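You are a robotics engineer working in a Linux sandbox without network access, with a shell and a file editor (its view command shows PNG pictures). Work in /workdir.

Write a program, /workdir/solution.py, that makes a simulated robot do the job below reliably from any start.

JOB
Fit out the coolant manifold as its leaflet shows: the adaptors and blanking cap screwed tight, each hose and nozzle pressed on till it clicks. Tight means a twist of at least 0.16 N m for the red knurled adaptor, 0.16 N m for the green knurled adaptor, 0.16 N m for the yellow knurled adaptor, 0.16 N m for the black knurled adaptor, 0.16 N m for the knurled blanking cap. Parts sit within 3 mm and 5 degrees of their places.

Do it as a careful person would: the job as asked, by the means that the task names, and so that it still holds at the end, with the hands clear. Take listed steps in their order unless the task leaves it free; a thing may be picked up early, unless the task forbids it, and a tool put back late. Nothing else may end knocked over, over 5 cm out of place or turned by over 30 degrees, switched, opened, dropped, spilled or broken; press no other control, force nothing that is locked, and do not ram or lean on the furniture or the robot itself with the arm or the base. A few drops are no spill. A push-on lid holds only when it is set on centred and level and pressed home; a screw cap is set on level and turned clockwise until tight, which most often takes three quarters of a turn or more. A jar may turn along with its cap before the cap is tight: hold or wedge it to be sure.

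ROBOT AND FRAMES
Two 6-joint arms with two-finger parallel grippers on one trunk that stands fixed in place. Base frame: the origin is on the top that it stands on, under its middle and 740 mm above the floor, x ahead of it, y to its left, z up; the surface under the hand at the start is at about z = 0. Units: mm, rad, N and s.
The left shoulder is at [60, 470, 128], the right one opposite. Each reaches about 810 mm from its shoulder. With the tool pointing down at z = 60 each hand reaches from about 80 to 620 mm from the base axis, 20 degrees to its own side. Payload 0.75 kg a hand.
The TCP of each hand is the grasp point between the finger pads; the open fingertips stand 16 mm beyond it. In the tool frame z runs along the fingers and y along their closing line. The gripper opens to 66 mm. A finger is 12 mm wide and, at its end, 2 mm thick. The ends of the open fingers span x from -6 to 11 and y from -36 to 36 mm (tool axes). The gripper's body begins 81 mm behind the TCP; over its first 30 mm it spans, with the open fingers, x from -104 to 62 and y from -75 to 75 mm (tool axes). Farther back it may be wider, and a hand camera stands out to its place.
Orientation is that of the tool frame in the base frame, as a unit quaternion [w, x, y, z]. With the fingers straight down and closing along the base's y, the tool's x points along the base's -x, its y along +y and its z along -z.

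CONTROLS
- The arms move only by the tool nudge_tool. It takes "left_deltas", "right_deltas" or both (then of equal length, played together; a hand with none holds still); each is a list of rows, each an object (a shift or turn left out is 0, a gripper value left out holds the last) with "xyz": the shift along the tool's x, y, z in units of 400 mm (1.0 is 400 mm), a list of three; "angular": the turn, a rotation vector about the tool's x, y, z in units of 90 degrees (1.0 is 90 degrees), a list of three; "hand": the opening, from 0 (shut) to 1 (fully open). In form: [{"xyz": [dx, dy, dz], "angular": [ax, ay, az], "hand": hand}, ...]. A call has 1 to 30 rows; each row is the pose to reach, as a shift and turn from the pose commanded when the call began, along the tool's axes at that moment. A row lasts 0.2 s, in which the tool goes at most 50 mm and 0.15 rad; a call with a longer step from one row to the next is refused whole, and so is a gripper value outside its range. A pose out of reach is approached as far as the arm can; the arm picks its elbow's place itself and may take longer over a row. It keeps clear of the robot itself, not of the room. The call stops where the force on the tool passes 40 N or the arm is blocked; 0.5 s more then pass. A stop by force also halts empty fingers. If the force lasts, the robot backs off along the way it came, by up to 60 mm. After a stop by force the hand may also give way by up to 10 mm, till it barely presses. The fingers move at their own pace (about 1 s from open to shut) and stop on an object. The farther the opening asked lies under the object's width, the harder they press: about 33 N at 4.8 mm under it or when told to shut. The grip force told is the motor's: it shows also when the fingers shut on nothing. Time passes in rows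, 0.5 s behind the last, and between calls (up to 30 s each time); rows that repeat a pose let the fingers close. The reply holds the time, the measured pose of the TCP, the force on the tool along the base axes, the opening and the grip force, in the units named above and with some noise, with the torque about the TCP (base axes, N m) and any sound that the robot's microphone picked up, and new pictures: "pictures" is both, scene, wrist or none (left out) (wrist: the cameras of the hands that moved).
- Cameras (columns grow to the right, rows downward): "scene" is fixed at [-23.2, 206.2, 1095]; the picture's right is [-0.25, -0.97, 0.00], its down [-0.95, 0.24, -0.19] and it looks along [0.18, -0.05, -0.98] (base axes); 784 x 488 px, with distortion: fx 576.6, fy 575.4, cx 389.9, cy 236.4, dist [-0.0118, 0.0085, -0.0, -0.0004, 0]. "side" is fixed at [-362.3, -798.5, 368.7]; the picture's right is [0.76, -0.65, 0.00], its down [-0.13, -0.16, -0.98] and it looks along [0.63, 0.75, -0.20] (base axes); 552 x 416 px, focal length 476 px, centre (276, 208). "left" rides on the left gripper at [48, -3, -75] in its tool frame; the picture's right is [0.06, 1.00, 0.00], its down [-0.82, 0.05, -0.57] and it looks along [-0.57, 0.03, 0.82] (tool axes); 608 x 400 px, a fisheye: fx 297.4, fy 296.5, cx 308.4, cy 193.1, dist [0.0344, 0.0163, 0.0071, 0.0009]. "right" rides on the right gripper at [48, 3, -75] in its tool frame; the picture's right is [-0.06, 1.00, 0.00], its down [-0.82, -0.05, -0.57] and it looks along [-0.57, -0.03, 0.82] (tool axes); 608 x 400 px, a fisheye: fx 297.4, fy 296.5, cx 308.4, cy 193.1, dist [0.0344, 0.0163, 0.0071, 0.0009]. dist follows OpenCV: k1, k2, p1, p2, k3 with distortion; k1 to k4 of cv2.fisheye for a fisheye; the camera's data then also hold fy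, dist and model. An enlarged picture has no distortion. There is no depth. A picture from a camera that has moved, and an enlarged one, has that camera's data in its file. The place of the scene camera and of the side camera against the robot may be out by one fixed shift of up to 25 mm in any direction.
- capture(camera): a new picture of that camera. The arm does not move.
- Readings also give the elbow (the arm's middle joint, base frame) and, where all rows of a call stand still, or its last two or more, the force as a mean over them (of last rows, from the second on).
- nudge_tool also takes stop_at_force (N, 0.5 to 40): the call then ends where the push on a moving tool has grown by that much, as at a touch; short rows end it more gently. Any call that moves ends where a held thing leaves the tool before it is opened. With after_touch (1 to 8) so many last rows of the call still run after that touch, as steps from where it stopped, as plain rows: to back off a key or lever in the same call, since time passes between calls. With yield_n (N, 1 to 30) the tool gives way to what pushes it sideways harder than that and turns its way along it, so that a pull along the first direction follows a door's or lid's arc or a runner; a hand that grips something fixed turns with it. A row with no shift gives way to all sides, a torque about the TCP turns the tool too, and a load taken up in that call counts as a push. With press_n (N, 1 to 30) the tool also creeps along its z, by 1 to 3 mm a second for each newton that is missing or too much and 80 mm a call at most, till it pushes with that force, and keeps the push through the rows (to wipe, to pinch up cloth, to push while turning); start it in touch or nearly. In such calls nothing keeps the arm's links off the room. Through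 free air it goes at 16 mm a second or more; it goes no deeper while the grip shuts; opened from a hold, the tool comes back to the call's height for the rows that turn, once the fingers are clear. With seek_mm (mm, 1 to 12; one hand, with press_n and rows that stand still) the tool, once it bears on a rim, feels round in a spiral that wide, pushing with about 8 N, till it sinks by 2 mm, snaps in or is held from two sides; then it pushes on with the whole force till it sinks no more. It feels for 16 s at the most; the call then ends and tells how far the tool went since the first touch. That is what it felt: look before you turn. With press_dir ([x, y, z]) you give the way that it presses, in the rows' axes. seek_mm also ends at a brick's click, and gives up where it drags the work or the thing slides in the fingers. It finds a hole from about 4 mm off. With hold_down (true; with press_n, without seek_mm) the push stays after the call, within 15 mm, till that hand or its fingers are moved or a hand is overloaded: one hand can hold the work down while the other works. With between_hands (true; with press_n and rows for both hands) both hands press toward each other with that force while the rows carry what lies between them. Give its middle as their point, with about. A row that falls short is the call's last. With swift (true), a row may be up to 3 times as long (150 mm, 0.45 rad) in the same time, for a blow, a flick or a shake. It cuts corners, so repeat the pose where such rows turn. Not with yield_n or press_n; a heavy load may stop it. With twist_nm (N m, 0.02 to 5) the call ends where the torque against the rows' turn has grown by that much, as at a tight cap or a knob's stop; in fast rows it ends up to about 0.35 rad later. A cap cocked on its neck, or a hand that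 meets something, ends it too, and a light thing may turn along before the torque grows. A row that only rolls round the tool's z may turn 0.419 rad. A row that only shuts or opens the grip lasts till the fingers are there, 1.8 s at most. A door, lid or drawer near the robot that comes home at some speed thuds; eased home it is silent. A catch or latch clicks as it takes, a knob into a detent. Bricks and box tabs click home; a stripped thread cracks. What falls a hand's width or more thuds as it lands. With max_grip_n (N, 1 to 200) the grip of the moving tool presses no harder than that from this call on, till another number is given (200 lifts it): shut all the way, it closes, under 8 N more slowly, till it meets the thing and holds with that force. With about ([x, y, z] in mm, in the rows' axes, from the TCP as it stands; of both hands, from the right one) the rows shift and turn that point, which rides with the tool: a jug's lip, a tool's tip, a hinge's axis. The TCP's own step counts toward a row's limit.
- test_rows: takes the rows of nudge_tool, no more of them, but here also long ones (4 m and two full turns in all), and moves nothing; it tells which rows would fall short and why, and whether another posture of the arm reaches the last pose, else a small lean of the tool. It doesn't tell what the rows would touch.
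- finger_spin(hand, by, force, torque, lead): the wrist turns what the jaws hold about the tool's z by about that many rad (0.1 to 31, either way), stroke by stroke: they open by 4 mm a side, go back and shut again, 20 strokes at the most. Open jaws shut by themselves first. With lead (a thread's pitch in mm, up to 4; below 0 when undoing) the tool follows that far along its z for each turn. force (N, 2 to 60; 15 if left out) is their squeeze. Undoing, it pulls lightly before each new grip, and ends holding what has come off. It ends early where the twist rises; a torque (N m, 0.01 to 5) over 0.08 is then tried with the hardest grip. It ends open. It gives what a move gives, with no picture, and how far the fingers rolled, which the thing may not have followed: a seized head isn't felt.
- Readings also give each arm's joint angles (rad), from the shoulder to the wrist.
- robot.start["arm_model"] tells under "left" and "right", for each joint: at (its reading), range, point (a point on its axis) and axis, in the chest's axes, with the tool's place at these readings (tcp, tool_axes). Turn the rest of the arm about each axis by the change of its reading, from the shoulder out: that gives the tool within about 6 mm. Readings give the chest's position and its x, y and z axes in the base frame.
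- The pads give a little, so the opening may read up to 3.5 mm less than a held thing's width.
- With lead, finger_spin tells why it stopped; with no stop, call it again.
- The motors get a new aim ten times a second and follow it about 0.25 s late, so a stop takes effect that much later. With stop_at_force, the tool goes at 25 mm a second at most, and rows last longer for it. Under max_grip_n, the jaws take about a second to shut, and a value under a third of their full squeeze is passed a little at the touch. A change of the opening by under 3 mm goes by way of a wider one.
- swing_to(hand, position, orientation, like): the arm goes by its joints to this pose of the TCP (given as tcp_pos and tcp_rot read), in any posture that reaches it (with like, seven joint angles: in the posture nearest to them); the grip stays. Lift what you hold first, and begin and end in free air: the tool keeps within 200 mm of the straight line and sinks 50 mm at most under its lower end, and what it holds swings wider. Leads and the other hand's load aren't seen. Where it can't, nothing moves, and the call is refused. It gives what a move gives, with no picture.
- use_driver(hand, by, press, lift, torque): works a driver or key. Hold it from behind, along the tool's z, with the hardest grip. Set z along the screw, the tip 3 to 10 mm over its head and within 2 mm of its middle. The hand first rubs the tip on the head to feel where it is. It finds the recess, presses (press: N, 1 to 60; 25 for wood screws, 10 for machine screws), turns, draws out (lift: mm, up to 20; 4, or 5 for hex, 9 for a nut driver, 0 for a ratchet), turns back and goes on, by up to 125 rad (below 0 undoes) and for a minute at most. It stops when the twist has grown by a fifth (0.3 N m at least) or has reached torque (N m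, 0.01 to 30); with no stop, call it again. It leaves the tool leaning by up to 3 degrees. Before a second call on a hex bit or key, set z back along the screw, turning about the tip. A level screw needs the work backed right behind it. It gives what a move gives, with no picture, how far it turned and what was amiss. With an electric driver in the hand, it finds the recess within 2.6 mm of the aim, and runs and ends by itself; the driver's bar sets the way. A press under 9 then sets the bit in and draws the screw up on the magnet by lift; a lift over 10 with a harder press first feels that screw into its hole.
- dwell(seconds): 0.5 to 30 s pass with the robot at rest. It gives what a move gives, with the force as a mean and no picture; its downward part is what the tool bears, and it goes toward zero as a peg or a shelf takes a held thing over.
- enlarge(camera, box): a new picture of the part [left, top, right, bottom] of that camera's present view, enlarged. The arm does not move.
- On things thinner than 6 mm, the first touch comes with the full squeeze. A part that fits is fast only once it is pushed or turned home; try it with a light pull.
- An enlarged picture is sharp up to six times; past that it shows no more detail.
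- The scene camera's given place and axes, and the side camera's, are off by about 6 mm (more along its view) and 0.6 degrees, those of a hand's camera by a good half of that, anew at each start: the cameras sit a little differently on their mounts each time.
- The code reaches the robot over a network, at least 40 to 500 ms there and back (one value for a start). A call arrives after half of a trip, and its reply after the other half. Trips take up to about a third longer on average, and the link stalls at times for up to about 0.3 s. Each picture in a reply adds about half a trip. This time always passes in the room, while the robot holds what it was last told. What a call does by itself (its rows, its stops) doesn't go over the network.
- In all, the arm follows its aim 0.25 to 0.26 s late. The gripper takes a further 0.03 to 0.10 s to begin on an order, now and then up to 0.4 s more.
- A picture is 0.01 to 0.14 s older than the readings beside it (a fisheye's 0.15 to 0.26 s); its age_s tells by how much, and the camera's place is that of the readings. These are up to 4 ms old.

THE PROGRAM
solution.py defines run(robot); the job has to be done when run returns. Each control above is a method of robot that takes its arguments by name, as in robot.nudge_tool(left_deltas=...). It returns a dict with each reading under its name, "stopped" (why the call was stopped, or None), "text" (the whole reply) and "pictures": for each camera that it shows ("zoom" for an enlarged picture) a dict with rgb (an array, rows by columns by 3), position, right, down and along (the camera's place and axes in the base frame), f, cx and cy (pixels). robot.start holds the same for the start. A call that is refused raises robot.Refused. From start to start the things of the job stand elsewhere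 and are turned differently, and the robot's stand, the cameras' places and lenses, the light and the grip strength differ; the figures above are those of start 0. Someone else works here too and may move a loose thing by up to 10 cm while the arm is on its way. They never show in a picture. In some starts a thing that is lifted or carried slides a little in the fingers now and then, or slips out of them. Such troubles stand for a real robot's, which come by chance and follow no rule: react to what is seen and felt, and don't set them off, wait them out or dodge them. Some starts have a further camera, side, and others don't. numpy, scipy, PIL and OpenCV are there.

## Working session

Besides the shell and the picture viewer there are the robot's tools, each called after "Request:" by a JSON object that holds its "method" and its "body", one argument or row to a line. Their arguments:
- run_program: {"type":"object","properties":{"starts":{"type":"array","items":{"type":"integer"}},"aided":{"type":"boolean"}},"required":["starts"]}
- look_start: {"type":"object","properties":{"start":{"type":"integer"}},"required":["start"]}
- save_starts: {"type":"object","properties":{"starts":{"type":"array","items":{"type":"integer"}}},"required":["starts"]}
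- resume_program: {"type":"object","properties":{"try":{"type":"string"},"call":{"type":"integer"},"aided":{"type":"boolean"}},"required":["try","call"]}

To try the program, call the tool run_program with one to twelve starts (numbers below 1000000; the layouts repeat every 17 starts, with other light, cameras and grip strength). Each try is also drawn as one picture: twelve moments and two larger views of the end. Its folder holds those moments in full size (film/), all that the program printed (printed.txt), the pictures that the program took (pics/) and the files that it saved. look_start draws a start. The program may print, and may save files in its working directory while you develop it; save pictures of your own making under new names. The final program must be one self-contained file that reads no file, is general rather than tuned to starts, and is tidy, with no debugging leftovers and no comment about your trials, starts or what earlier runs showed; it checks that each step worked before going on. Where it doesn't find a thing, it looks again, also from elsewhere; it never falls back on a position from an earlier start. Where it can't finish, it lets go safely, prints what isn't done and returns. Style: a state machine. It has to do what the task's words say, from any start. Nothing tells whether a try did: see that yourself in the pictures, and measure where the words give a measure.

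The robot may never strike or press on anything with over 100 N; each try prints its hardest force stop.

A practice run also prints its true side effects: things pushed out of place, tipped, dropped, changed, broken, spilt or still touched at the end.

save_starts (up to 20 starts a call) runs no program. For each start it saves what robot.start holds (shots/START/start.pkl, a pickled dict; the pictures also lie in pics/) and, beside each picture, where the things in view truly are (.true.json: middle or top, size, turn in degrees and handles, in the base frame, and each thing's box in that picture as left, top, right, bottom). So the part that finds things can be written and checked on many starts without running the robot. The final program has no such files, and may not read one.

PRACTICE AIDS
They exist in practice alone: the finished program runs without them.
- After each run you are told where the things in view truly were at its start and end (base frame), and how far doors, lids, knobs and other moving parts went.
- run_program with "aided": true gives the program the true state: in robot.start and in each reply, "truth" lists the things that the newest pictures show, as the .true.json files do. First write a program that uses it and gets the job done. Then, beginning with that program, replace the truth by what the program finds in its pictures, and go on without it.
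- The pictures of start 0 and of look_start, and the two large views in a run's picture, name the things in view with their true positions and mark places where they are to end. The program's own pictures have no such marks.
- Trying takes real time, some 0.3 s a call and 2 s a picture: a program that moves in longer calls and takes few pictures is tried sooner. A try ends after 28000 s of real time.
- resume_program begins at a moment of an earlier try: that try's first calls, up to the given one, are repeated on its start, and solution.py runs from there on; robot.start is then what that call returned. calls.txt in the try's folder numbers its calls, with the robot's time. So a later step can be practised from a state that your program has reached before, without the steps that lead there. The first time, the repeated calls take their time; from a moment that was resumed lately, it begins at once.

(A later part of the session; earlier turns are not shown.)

View /workdir/v/a.png

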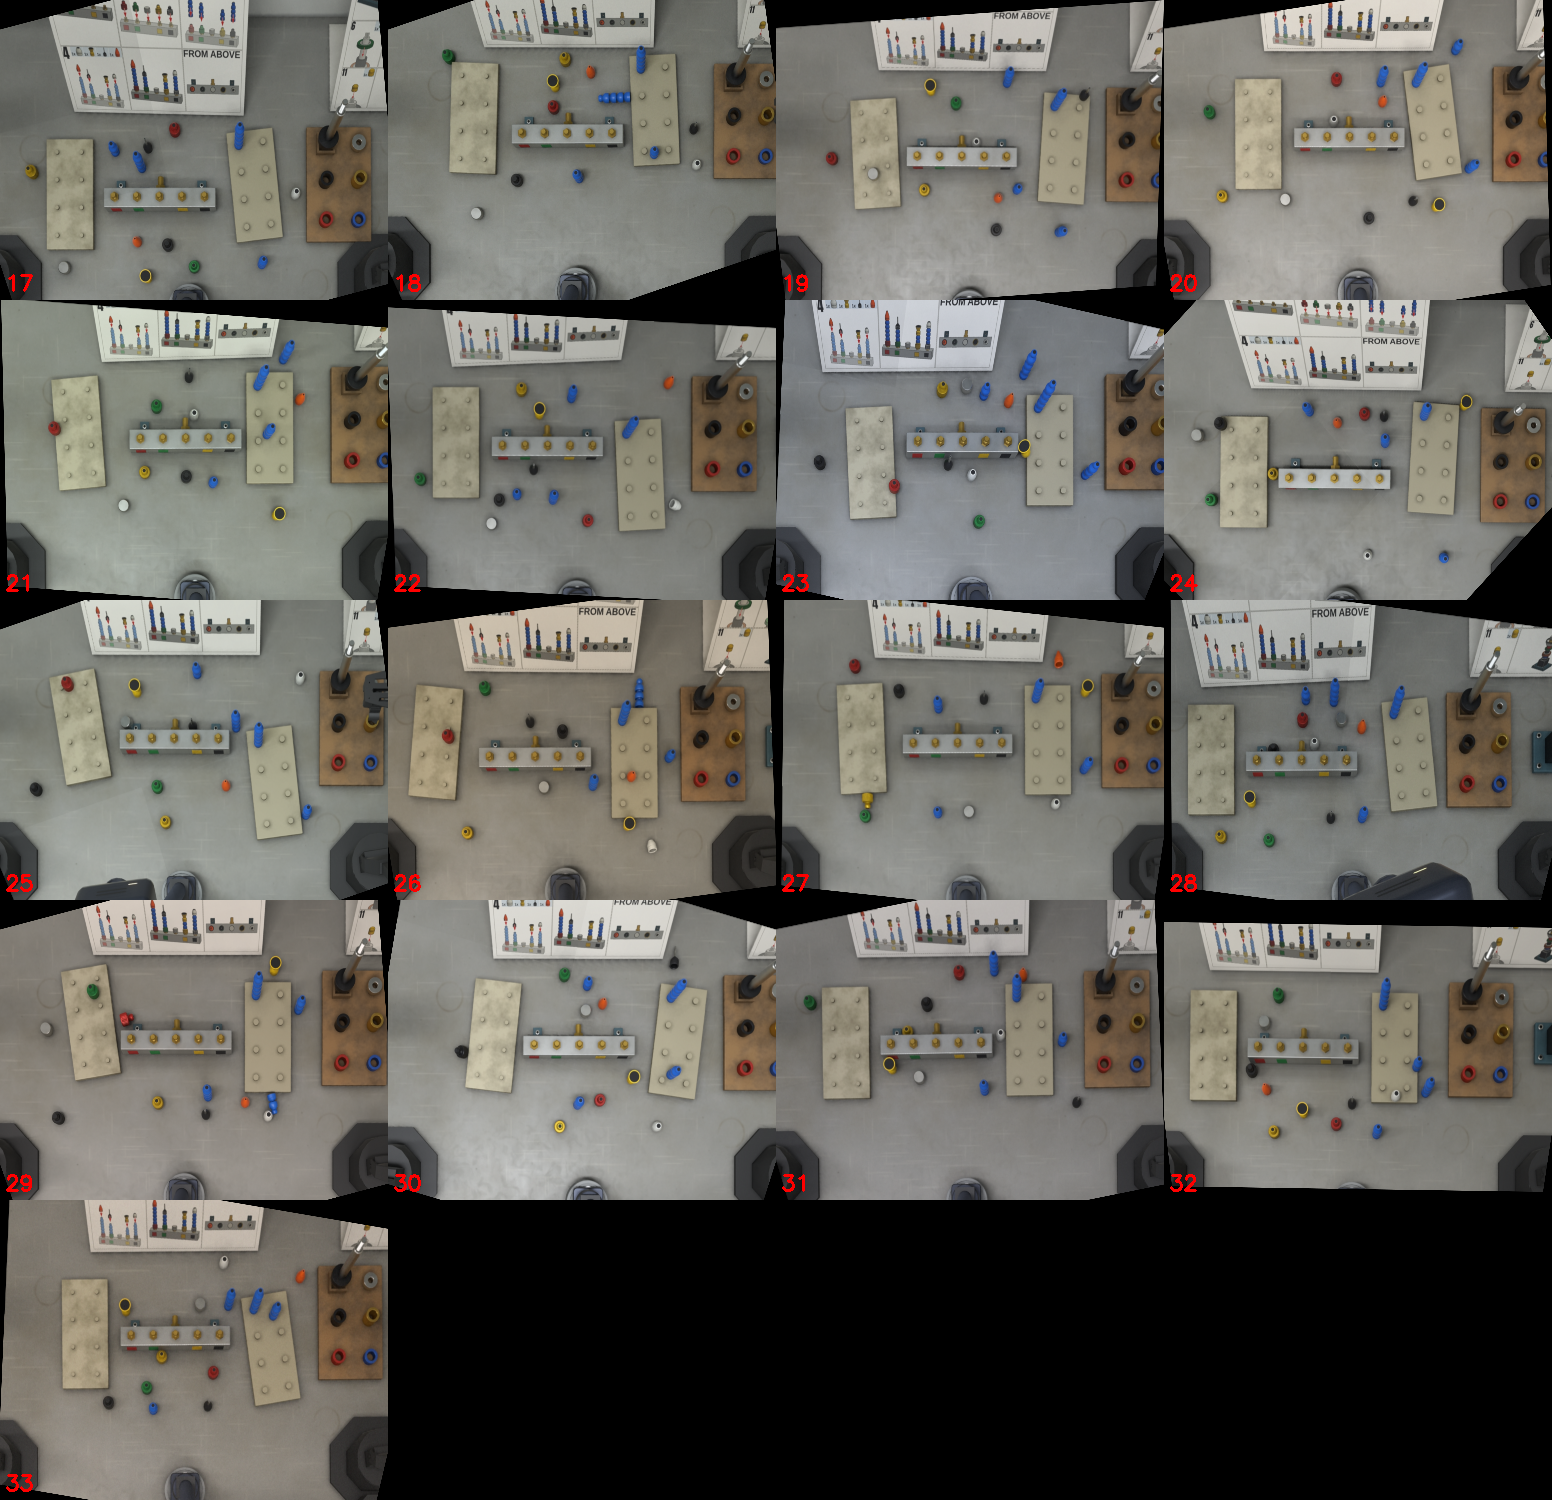

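```bash
cd /workdir; ls; ls dev src runs; cat src/10_geometry.py
```

```text
dev
pics
runs
shots
solution.py
src
start0
v
dev:
__pycache__
an1.py
an2.py
an3.py
an4.py
an5.py
an6.py
an7.py
an8.py
base.py
collect.py
e1.py
e2.py
e3.py
e4.py
kin.py
mont.py
vis0.py

runs:
002_start1
003_start14
003_start5
003_start7
004_start3
004_start5
005_start5
006_start0
006_start3
006_start5
006_start7
007_start5
008_start17
008_start18
008_start19
008_start20
008_start21
008_start22
008_start23
008_start24
008_start25
008_start26
008_start27
008_start28
009_start29
009_start30
009_start31
009_start32
009_start33

src:
10_geometry.py
"""Fit out the coolant manifold as its leaflet shows.

The program keeps a model of the bench that it fits to every picture it takes.
The same fit calibrates the cameras and the arms' joint readings.  A state machine
then takes the parts in the leaflet's order: it finds each one, stands it up or
hands it over by way of the bench where that is needed, fits it and checks it.

Units are mm, rad and N, in the base frame unless a name says otherwise.
"""
import itertools

import cv2
import numpy as np
from scipy.spatial.transform import Rotation

X, Y, Z = np.eye(3)
DEG = np.pi / 180


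# ---------------------------------------------------------------- geometry

def vec(*values):
    return np.array(values, float)


def unit(v):
    return v / np.maximum(np.linalg.norm(v, axis=-1, keepdims=True), 1e-12)


def turn(rotvec):
    return cv2.Rodrigues(np.asarray(rotvec, float))[0]


def rotvec(matrix):
    return Rotation.from_matrix(matrix).as_rotvec()


def angle(a, b):
    return np.arctan2(np.linalg.norm(np.cross(a, b)), np.dot(a, b))


def align(a, b):
    """The smallest rotation that takes direction a to direction b."""
    axis = np.cross(a, b)
    if np.linalg.norm(axis) < 1e-9:
        axis = np.cross(a, X if abs(a[0]) < 0.9 else Y)
    return turn(unit(axis) * angle(a, b))


def skew(v):
    return np.array([[0, -v[2], v[1]], [v[2], 0, -v[0]], [-v[1], v[0], 0]])


def heading(yaw):
    return vec(np.cos(yaw), np.sin(yaw), 0)


def grid(*axes):
    return np.stack(np.meshgrid(*axes, indexing="ij"), -1).reshape(-1, len(axes)).astype(float)


class Pose:
    """A rigid placement: origin p and axes R."""

    def __init__(self, p, R=np.eye(3)):
        self.p, self.R = np.array(p, float), R

    def __matmul__(self, other):
        return Pose(self.p + self.R @ other.p, self.R @ other.R)

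    @property
    def axis(self):
        return self.R[:, 2]

    def inverse(self):
        return Pose(-self.R.T @ self.p, self.R.T)

    def apply(self, points):
        return points @ self.R.T + self.p

    def local(self, points):
        return (points - self.p) @ self.R

    def shifted(self, shift):
        return Pose(self.p + shift, self.R)

    def moved(self, twist):
        """Shifted by twist[:3] and turned about its own origin by twist[3:]."""
        return Pose(self.p + twist[:3], turn(twist[3:]) @ self.R)


def tool_down(p, yaw, pitch=0.0):
    """Fingers down, the camera looking towards yaw; pitch swings the fingers that way."""
    return Pose(p, turn(Z * yaw) @ turn(Y * (np.pi - pitch)))
```

```bash
cd /workdir; cat dev/base.py; cat dev/kin.py; cat dev/vis0.py; cat dev/collect.py; cat dev/mont.py
```

```text
import numpy as np, cv2, pickle, time
from scipy.spatial.transform import Rotation as Rot
A=np.array
def qmat(q): return Rot.from_quat([q[1],q[2],q[3],q[0]]).as_matrix()
def mquat(R):
    q=Rot.from_matrix(R).as_quat(); return [float(q[3]),float(q[0]),float(q[1]),float(q[2])]
def rv(v): return Rot.from_rotvec(v).as_matrix()
def logr(R): return Rot.from_matrix(R).as_rotvec()
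DOWN=np.diag([-1.,1,-1])
def toolR(yaw=0,pitch=0,roll=0):
    return rv([0,0,np.radians(yaw)])@DOWN@rv([0,np.radians(pitch),0])@rv([np.radians(roll),0,0])
class Bot:
    def __init__(s,robot):
        s.r=robot; s.last=robot.start; s.log=[('start',{},s.strip(robot.start))]; s.n=0
    def strip(s,r):
        o={k:v for k,v in r.items() if k!='pictures'}
        o['pictures']={c:{k:v for k,v in p.items() if k!='rgb'} for c,p in r.get('pictures',{}).items()}
        return o
    def call(s,name,**kw):
        r=getattr(s.r,name)(**kw); s.n+=1
        s.log.append((name,kw,s.strip(r)))
        if 'left_tcp_pos' in r: s.last=r
        return r
    def pose(s,h): return A(s.last[h+'_tcp_pos'],float),qmat(s.last[h+'_tcp_rot'])
    def rows(s,d,w,hand=None,step=40,astep=.13,hold=0):
        n=int(max(1,np.ceil(np.linalg.norm(d)/step),np.ceil(np.linalg.norm(w)/astep)))
        rows=[]
        for i in list(range(1,n+1))+[n]*hold:
            row={'xyz':[float(x) for x in A(d)*i/n/400],'angular':[float(x) for x in A(w)*i/n/(np.pi/2)]}
            if hand is not None: row['hand']=hand
            rows.append(row)
        return rows
    def rel(s,h,d,w=(0,0,0),hand=None,step=40,hold=0,**kw):
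        return s.call('nudge_tool',**{h+'_deltas':s.rows(d,w,hand,step,hold=hold)},**kw)
    def goto(s,h,p,R=None,hand=None,step=40,hold=0,**kw):
        p0,R0=s.pose(h)
        if R is None: R=R0
        return s.rel(h,R0.T@(A(p)-p0),logr(R0.T@R),hand,step,hold,**kw)
    def save(s): pickle.dump(s.log,open('log.pkl','wb'))
def camR(c):
    R=np.stack([c['right'],c['down'],c['along']],1); u,_,v=np.linalg.svd(R); return u@v
def projc(c,X):
    k=c.get('dist'); fy=c.get('fy',c['f'])
    if c.get('model')=='fisheye':
        r=np.hypot(X[...,0],X[...,1]); th=np.arctan2(r,X[...,2])
        d=th*(1+k[0]*th**2+k[1]*th**4+k[2]*th**6+k[3]*th**8)/np.maximum(r,1e-9)
        x,y=X[...,0]*d,X[...,1]*d
    else:
        x,y=X[...,0]/X[...,2],X[...,1]/X[...,2]
        if k is not None:
            r2=x*x+y*y; g=1+k[0]*r2+k[1]*r2*r2+k[4]*r2**3
            x,y=x*g+2*k[2]*x*y+k[3]*(r2+2*x*x),y*g+k[2]*(r2+2*y*y)+2*k[3]*x*y
    return np.stack([c['cx']+c['f']*x,c['cy']+fy*y],-1)
def proj(c,P): return projc(c,(A(P,float)-c['position'])@camR(c))
def zoom(b,cam,c,P,half):
    H,W=c['rgb'].shape[:2]; u=proj(c,P); hw=half*W/H
    u=np.clip(u,[hw,half],[W-hw,H-half])
    return b.call('enlarge',camera=cam,box=[int(u[0]-hw),int(u[1]-half),int(u[0]+hw),int(u[1]+half)])
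from base import *
UP,FORE,TOOL,BEND=305.9,300.,200.,.196
def shoulder(h): return A([60,470. if h=='left' else -470.,128.2])
def sgn(h): return A([-1,1,1,-1,1,-1.]) if h=='left' else np.ones(6)
def Rz(a): return rv([0,0,a])
def Ry(a): return rv([0,a,0])
def fk(h,q):
    q=q*sgn(h); B=Rz(q[0]); F=B@Ry(q[1]+q[2])
    w=shoulder(h)+B@Ry(q[1]+BEND)@[0,0,UP]+F[:,2]*FORE
    R=F@Rz(q[3])@Ry(q[4])@Rz(q[5])
    return w+R[:,2]*TOOL,R
def ik(h,p,R):
    w=p-R[:,2]*TOOL-shoulder(h); q0=np.arctan2(w[1],w[0]); r=np.hypot(w[0],w[1]); d=np.linalg.norm(w)
    e=np.arccos(np.clip((d*d-UP**2-FORE**2)/(2*UP*FORE),-1,1))
    a=np.arctan2(r,w[2])-np.arctan2(FORE*np.sin(e),UP+FORE*np.cos(e))
    M=(Rz(q0)@Ry(a+e)).T@R
    return A([q0,a-BEND,e+BEND,np.arctan2(M[1,2],M[0,2]),np.arccos(M[2,2]),np.arctan2(M[2,1],-M[2,0])])*sgn(h)
from base import *
import json,glob
from mont import mont
from scipy.optimize import least_squares
np.set_printoptions(precision=2,suppress=True,linewidth=170)
def load(f):
    c=json.load(open(f[:-4]+'.json')); c={k:(A(v) if isinstance(v,list) else v) for k,v in c.items()}
    c['rgb']=cv2.imread(f)[:,:,::-1].copy(); return c
def outline(prof,C,step=.8):
    """points and normals, object frame"""
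    z,r=prof.T; dz,dr=np.diff(z),np.diff(r); L=np.hypot(dz,dr); nr,nz=dz/L,-dr/L
    rho=np.hypot(C[0],C[1]); pc=np.arctan2(C[1],C[0])
    out=[]
    for i in range(len(L)):
        if abs(nr[i])>1e-6:
            cs=(nr[i]*r[i]-nz[i]*(C[2]-z[i]))/(nr[i]*rho)
            if abs(cs)<1:
                t=(np.arange(int(L[i]/step)+1)+.5)/(int(L[i]/step)+1)
                for s in (-1,1):
                    a=pc+s*np.arccos(cs); out.append(np.stack([z[i]+t*dz[i],r[i]+t*dr[i],a+0*t,nr[i]+0*t,nz[i]+0*t,i+t],1))
        if i and nr[i-1]*nz[i]-nz[i-1]*nr[i]>0:
            n=int(2*np.pi*r[i]/step)+4; a=np.arange(n)*2*np.pi/n
            f0,f1=[nr[k]*(rho*np.cos(a)-r[i])+nz[k]*(C[2]-z[i]) for k in (i-1,i)]
            m=f0*f1<0; w=(f0/(f0-f1+1e-12))[m]
            out.append(np.stack([z[i]+0*w,r[i]+0*w,pc+a[m],nr[i-1]*(1-w)+nr[i]*w,nz[i-1]*(1-w)+nz[i]*w,i+0*w],1))
    o=np.vstack(out); c,s=np.cos(o[:,2]),np.sin(o[:,2])
    P=np.stack([o[:,1]*c,o[:,1]*s,o[:,0]],1); N=np.stack([o[:,3]*c,o[:,3]*s,o[:,4]],1); N/=np.linalg.norm(N,axis=1)[:,None]
    d=P-C; d/=np.linalg.norm(d,axis=1)[:,None]
    Q=(P+.35*N)[:,None]+d[:,None]*np.arange(-40,40,.7)[None,:,None]
    ok=~(np.hypot(Q[...,0],Q[...,1])<np.interp(Q[...,2],z+1e-6*np.arange(len(z)),r,0,0)).any(1)
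    return P[ok],N[ok],o[ok]
def ball(zc,r,z0,z1): return [(z,np.sqrt(r*r-(z-zc)**2)) for z in np.linspace(z0,z1,6)]
def hose(n):
    p=[(0,0)]
    for k in range(n):
        z=k*17.55; p+=[(z+(k>0)*1.0,10.75),(z+8.4,10.75),(z+11.3,9.5),(z+17.55,4.6)]
    return p+ball(z+20.6,7.35,z+18.3,z+25.5)+[(z+25.5,0)]
NOZ=[(0,0),(0,10.75),(14,10.75)]
ADA=[(0,0),(0,13),(16.5,13),(18,11.5),(18.01,8.3),(20.5,5)]+ball(25.9,7.3,21,31)+[(31,0)]
PROF={'cone nozzle':NOZ+[(36,3.2),(36,0)],'flare nozzle':NOZ+[(19.5,6.9),(36,14),(36,0)],'stub nozzle':NOZ+[(24,6.9),(24,0)],
'needle nozzle':NOZ+[(24,2.4),(50,1.7),(50,0)],'knurled blanking cap':[(0,0),(0,13),(17,13),(18,12),(18,0)],
'short hose':hose(2),'medium hose':hose(3),'long hose':hose(4),'longest hose':hose(5)}
for c in ('red','green','yellow','black'): PROF[c+' knurled adaptor']=ADA
PROF={k:A(v,float) for k,v in PROF.items()}
def hue(n):
    for k,v in (('hose',(.25,-.97)),('red',(.87,.5)),('green',(-.85,.52)),('yellow',(0,1)),('flare',(0,1)),('cone',(.7,.7))):
        if k in n: return A([0,*v])
    if 'black' in n or 'needle' in n: return A([-.6,0,0])
import sys; sys.path.insert(0,'/workdir/dev')
from kin import *
VIEWS={'left':[(230,330,190,0,0),(360,300,190,-30,-10),(300,170,190,-90,0),(230,90,180,0,-5),(380,110,170,-170,0),(170,170,190,-110,0)],
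'right':[(200,-250,240,0,0),(330,-170,210,10,-10),(280,-130,190,90,0),(230,-50,180,0,-5),(370,-110,170,170,0),(170,-150,190,110,0)]}
def run(robot):
    b=Bot(robot); rec=[]
    cmd={h:ik(h,*b.pose(h)) for h in VIEWS}
    def go(h,p,R,**kw):
        q1=ik(h,A(p,float),R); q0=cmd[h]; p0,R0=fk(h,q0)
        n=int(max(np.abs(q1-q0).max()/.09,np.linalg.norm(p-p0)/35,np.linalg.norm(logr(R0.T@R))/.11))+1
        qs=[q0+(q1-q0)*i/n for i in range(1,n+1)]+[q1]
        while qs:
            p0,R0=fk(h,cmd[h]); rows=[]
            for q in qs[:20]:
                pp,RR=fk(h,q); rows.append({'xyz':list(map(float,R0.T@(pp-p0)/400)),'angular':list(map(float,logr(R0.T@RR)/(np.pi/2)))})
            qs=qs[20:]; r=b.call('nudge_tool',**{h+'_deltas':rows},**({} if qs else kw)); cmd[h]=q
            if r['stopped'] or 'reach' in r['text']: print(h,p,r['stopped'])
        return r
    for h,s in (('left',1),('right',-1)):
        p,R=b.pose(h); q=cmd[h].copy()
        if p[2]<280: q[1]-=.2; q[4]=min(q[4]+.2,2.15); go(h,*fk(h,q))
        go(h,A([270,s*450,300.]),toolR(0))
    c=b.call('capture',camera='scene')['pictures']['scene']; rec.append(('scene',c,b.log[-1][2]))
    uv=proj(c,[[x,y,0] for x in (30,600) for y in (-480,450)]); lo=np.maximum(uv.min(0),0); hi=np.minimum(uv.max(0),[784,488])
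    size=A([294,183]); n=np.ceil((hi-lo-6)/(size-6)).astype(int)
    for x in np.linspace(lo[0],max(hi[0]-size[0],lo[0]),n[0]):
        for y in np.linspace(lo[1],max(hi[1]-size[1],lo[1]),n[1]):
            x,y=int(min(x,784-size[0])),int(min(y,488-size[1]))
            rec.append(('tile',b.call('enlarge',camera='scene',box=[x,y,int(x+size[0]),int(y+size[1])])['pictures']['zoom'],b.log[-1][2]))
    for h,s in (('left',1),('right',-1)):
        for v in VIEWS[h]:
            r=go(h,A(v[:3],float),toolR(*v[3:]),pictures='wrist'); rec.append((h,r['pictures'][h],b.log[-1][2]))
        if s>0: go(h,A([270,s*450,300.]),toolR(0))
    pickle.dump((robot.start,rec),open('rec.pkl','wb'))
import sys,cv2,numpy as np
def mont(fs,out,cols=3,w=None,label=True):
    ims=[cv2.imread(f) if isinstance(f,str) else f for f in fs]
    if w is None: w=max(i.shape[1] for i in ims)
    ims=[cv2.resize(i,(w,int(i.shape[0]*w/i.shape[1])),interpolation=cv2.INTER_AREA if w<i.shape[1] else cv2.INTER_CUBIC) if i.shape[1]!=w else i.copy() for i in ims]
    h=max(i.shape[0] for i in ims)
    ims=[np.pad(i,((0,h-i.shape[0]),(0,0),(0,0))) for i in ims]
    if label:
        for i,f in zip(ims,fs):
            if isinstance(f,str): cv2.putText(i,f.split('/')[-1][:-4],(4,16),0,.5,(0,0,255),1)
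    while len(ims)%cols: ims.append(ims[0]*0)
    cv2.imwrite(out,np.vstack([np.hstack(ims[j:j+cols]) for j in range(0,len(ims),cols)]))
if __name__=='__main__':
    mont(sys.argv[3:],'/workdir/v/a.png',int(sys.argv[1]),int(sys.argv[2]) or None)
```

```bash
cd /workdir; ls shots/0 shots/0/pics; cat v/all.txt | head -60; ls runs/008_start17 runs/008_start17/pics | head -60
```

```text
shots/0:
pics
start.pkl

shots/0/pics:
000_left.json
000_left.png
000_left.true.json
000_right.json
000_right.png
000_right.true.json
000_scene.json
000_scene.png
000_scene.true.json
000_side.json
000_side.png
000_side.true.json
== start 0 ['scene', 'right', 'left', 'side'] L [304.6, 437.2, 361.1] R [395.5, -470.1, 203.3] cam [ -23.2  206.2 1095. ] 576.6 [ 0.1823 -0.0466 -0.9821]
   black knurled adaptor      [139.0, 54.0, 16.0] [26.0, 26.0, 31.0] 32.0 0 [0.0, 31.0] 
   cone nozzle                [147.0, 130.0, 18.0] [22.0, 22.0, 36.0] -60.0 0 [0.0, 36.0] 
   flare nozzle               [68.0, 105.0, 18.0] [28.0, 28.0, 36.0] 118.0 0 [0.0, 36.0] 
   green knurled adaptor      [91.0, -11.0, 16.0] [26.0, 26.0, 31.0] 137.0 0 [0.0, 31.0] 
   knurled blanking cap       [90.0, 309.0, 9.0] [26.0, 26.0, 18.0] 55.0 0 [0.0, 18.0] 
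   knurled nut                [355.0, -415.0, 20.0] [34.0, 34.0, 16.0] -90.0 0 [12.0, 28.0] 
   long hose                  [310.0, 119.0, 39.0] [22.0, 21.0, 78.0] -96.0 0 [0.0, 78.0] 
   longest hose               [355.0, -122.0, 60.0] [22.0, 21.0, 96.0] -84.0 0 [12.0, 108.0] 
   medium hose                [98.0, -179.0, 30.0] [22.0, 21.0, 60.0] -158.0 0 [0.0, 61.0] 
   needle nozzle              [353.0, 103.0, 25.0] [22.0, 22.0, 50.0] -22.0 0 [0.0, 50.0] 
   red knurled adaptor        [390.0, 36.0, 16.0] [26.0, 26.0, 31.0] -17.0 0 [0.0, 31.0] 
   short hose                 [346.0, 185.0, 22.0] [22.0, 21.0, 43.0] -151.0 0 [0.0, 43.0] 
   stub nozzle                [251.0, -263.0, 12.0] [22.0, 22.0, 24.0] -170.0 0 [0.0, 24.0] 
   wheel arbor                [355.0, -335.0, 104.0] [48.0, 48.0, 184.0] -90.0 0 [12.0, 196.0] 
   wheel pack leaflet         [529.0, -560.0, 133.0] [420.0, 193.0, 265.0] -90.0 0 [0.0, 265.0] 
   yellow knurled adaptor     [299.0, 389.0, 16.0] [26.0, 26.0, 31.0] -40.0 0 [0.0, 31.0] 
== start 1 ['scene', 'right', 'left', 'side'] L [299.6, 291.5, 319.5] R [350.7, -43.3, 228.0] cam [ 346.7 -131.2 1380.3] 659.7 [ 0.0092  0.1395 -0.9902]
   black knurled adaptor      [241.0, 149.0, 16.0] [26.0, 26.0, 31.0] 175.0 0 [0.0, 31.0] 
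   cone nozzle                [477.0, -34.0, 18.0] [22.0, 22.0, 36.0] -128.0 0 [0.0, 36.0] 
   coolant header leaflet     [629.0, 20.0, 133.0] [420.0, 193.0, 265.0] -90.0 0 [0.0, 265.0] 
   fittings board             [377.0, 255.0, 9.0] [115.0, 240.0, 17.0] -92.0 0 [0.0, 17.0] 
   flare nozzle               [447.0, 55.0, 18.0] [28.0, 28.0, 36.0] 11.0 0 [0.0, 36.0] 
   green knurled adaptor      [510.0, 317.0, 16.0] [26.0, 26.0, 31.0] -80.0 0 [0.0, 31.0] 
   hose board                 [394.0, -192.0, 10.0] [115.0, 240.0, 19.0] -87.0 0 [0.0, 19.0] 
   knurled blanking cap       [168.0, 248.0, 9.0] [26.0, 26.0, 18.0] 67.0 0 [0.0, 18.0] 
   long hose                  [421.0, -92.0, 10.0] [22.0, 21.0, 78.0] -178.0 90 [0.0, 21.0] 
   longest hose               [483.0, -158.0, 60.0] [22.0, 21.0, 96.0] -87.0 0 [12.0, 108.0] 
   medium hose                [247.0, -4.0, 30.0] [22.0, 21.0, 60.0] -37.0 0 [0.0, 61.0] 
   needle nozzle              [354.0, -290.0, 25.0] [22.0, 22.0, 50.0] -144.0 0 [0.0, 50.0] 
   red knurled adaptor        [400.0, 58.0, 16.0] [26.0, 26.0, 31.0] 116.0 0 [0.0, 31.0] 
   short hose                 [297.0, -191.0, 34.0] [22.0, 21.0, 43.0] 125.0 0 [12.0, 55.0] 
   stub nozzle                [275.0, -297.0, 12.0] [22.0, 22.0, 24.0] 33.0 0 [0.0, 24.0] 
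   yellow knurled adaptor     [504.0, 29.0, 16.0] [26.0, 26.0, 31.0] -86.0 0 [0.0, 31.0] 
== start 2 ['scene', 'right', 'left', 'side'] L [283.6, 308.5, 357.1] R [286.3, -38.1, 261.8] cam [  66.8    1.8 1036.7] 517.7 [ 0.168   0.0542 -0.9843]
   black knurled adaptor      [180.0, -67.0, 16.0] [26.0, 26.0, 31.0] -166.0 0 [0.0, 31.0] 
   cone nozzle                [251.0, -72.0, 18.0] [22.0, 22.0, 36.0] 135.0 0 [0.0, 36.0] 
   coolant header leaflet     [629.0, 20.0, 133.0] [420.0, 193.0, 265.0] -90.0 0 [0.0, 265.0] 
   fittings board             [346.0, 236.0, 9.0] [115.0, 240.0, 17.0] -86.0 0 [0.0, 17.0] 
   flare nozzle               [488.0, 98.0, 18.0] [28.0, 28.0, 36.0] -127.0 0 [0.0, 36.0] 
   green knurled adaptor      [458.0, 35.0, 16.0] [26.0, 26.0, 31.0] -23.0 0 [0.0, 31.0] 
   hose board                 [361.0, -234.0, 10.0] [115.0, 240.0, 19.0] -94.0 0 [0.0, 19.0] 
   knurled blanking cap       [298.0, 238.0, 21.0] [26.0, 26.0, 18.0] -96.0 0 [12.0, 30.0] 
   long hose                  [507.0, -93.0, 39.0] [22.0, 21.0, 78.0] 161.0 0 [0.0, 78.0] 
   longest hose               [452.0, -210.0, 60.0] [22.0, 21.0, 96.0] -94.0 0 [12.0, 108.0] 
   medium hose                [177.0, -225.0, 30.0] [22.0, 21.0, 60.0] -131.0 0 [0.0, 61.0] 
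   needle nozzle              [475.0, -282.0, 37.0] [22.0, 22.0, 50.0] 143.0 0 [12.0, 62.0] 
   red knurled adaptor        [334.0, 344.0, 16.0] [26.0, 26.0, 31.0] -76.0 0 [0.0, 31.0] 
   short hose                 [270.0, -119.0, 22.0] [22.0, 21.0, 43.0] -50.0 0 [0.0, 43.0] 
   stub nozzle                [371.0, -16.0, 12.0] [22.0, 22.0, 24.0] -19.0 0 [0.0, 24.0] 
   yellow knurled adaptor     [266.0, 112.0, 16.0] [26.0, 26.0, 31.0] -97.0 0 [0.0, 31.0] 
== start 3 ['scene', 'right', 'left', 'side'] L [356.8, 388.4, 275.1] R [409.2, -570.2, 220.9] cam [  54.1 -125.3 1116.6] 573.6 [ 0.1956  0.0451 -0.9796]
   black knurled adaptor      [165.0, -30.0, 16.0] [26.0, 26.0, 31.0] -137.0 0 [0.0, 31.0] 
   brass bush                 [375.0, -465.0, 26.0] [32.0, 32.0, 28.0] -90.0 0 [12.0, 40.0] 
   cone nozzle                [421.0, -65.0, 18.0] [22.0, 22.0, 36.0] 126.0 0 [0.0, 36.0] 
   flare nozzle               [191.0, -199.0, 18.0] [28.0, 28.0, 36.0] -112.0 0 [0.0, 36.0] 
   green knurled adaptor      [398.0, 366.0, 16.0] [26.0, 26.0, 31.0] -35.0 0 [0.0, 31.0] 
   knurled blanking cap       [206.0, 178.0, 9.0] [26.0, 26.0, 18.0] -18.0 0 [0.0, 18.0] 
   knurled nut                [455.0, -465.0, 20.0] [34.0, 34.0, 16.0] -90.0 0 [12.0, 28.0] 
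   long hose                  [465.0, -61.0, 39.0] [22.0, 21.0, 78.0] 121.0 0 [0.0, 78.0] 
runs/008_start17:
calls.txt
film
film.png
pics
printed.txt
rec.pkl
solution.py

runs/008_start17/pics:
000_left.json
000_left.png
000_right.json
000_right.png
000_scene.json
000_scene.png
000_side.json
000_side.png
004_scene.json
004_scene.png
005_zoom.json
005_zoom.png
006_zoom.json
006_zoom.png
007_zoom.json
007_zoom.png
008_zoom.json
008_zoom.png
009_zoom.json
009_zoom.png
010_zoom.json
010_zoom.png
011_left.json
011_left.png
012_left.json
012_left.png
014_left.json
014_left.png
017_left.json
017_left.png
020_left.json
020_left.png
021_left.json
021_left.png
024_right.json
024_right.png
026_right.json
026_right.png
027_right.json
027_right.png
030_right.json
030_right.png
033_right.json
033_right.png
035_right.json
035_right.png
```

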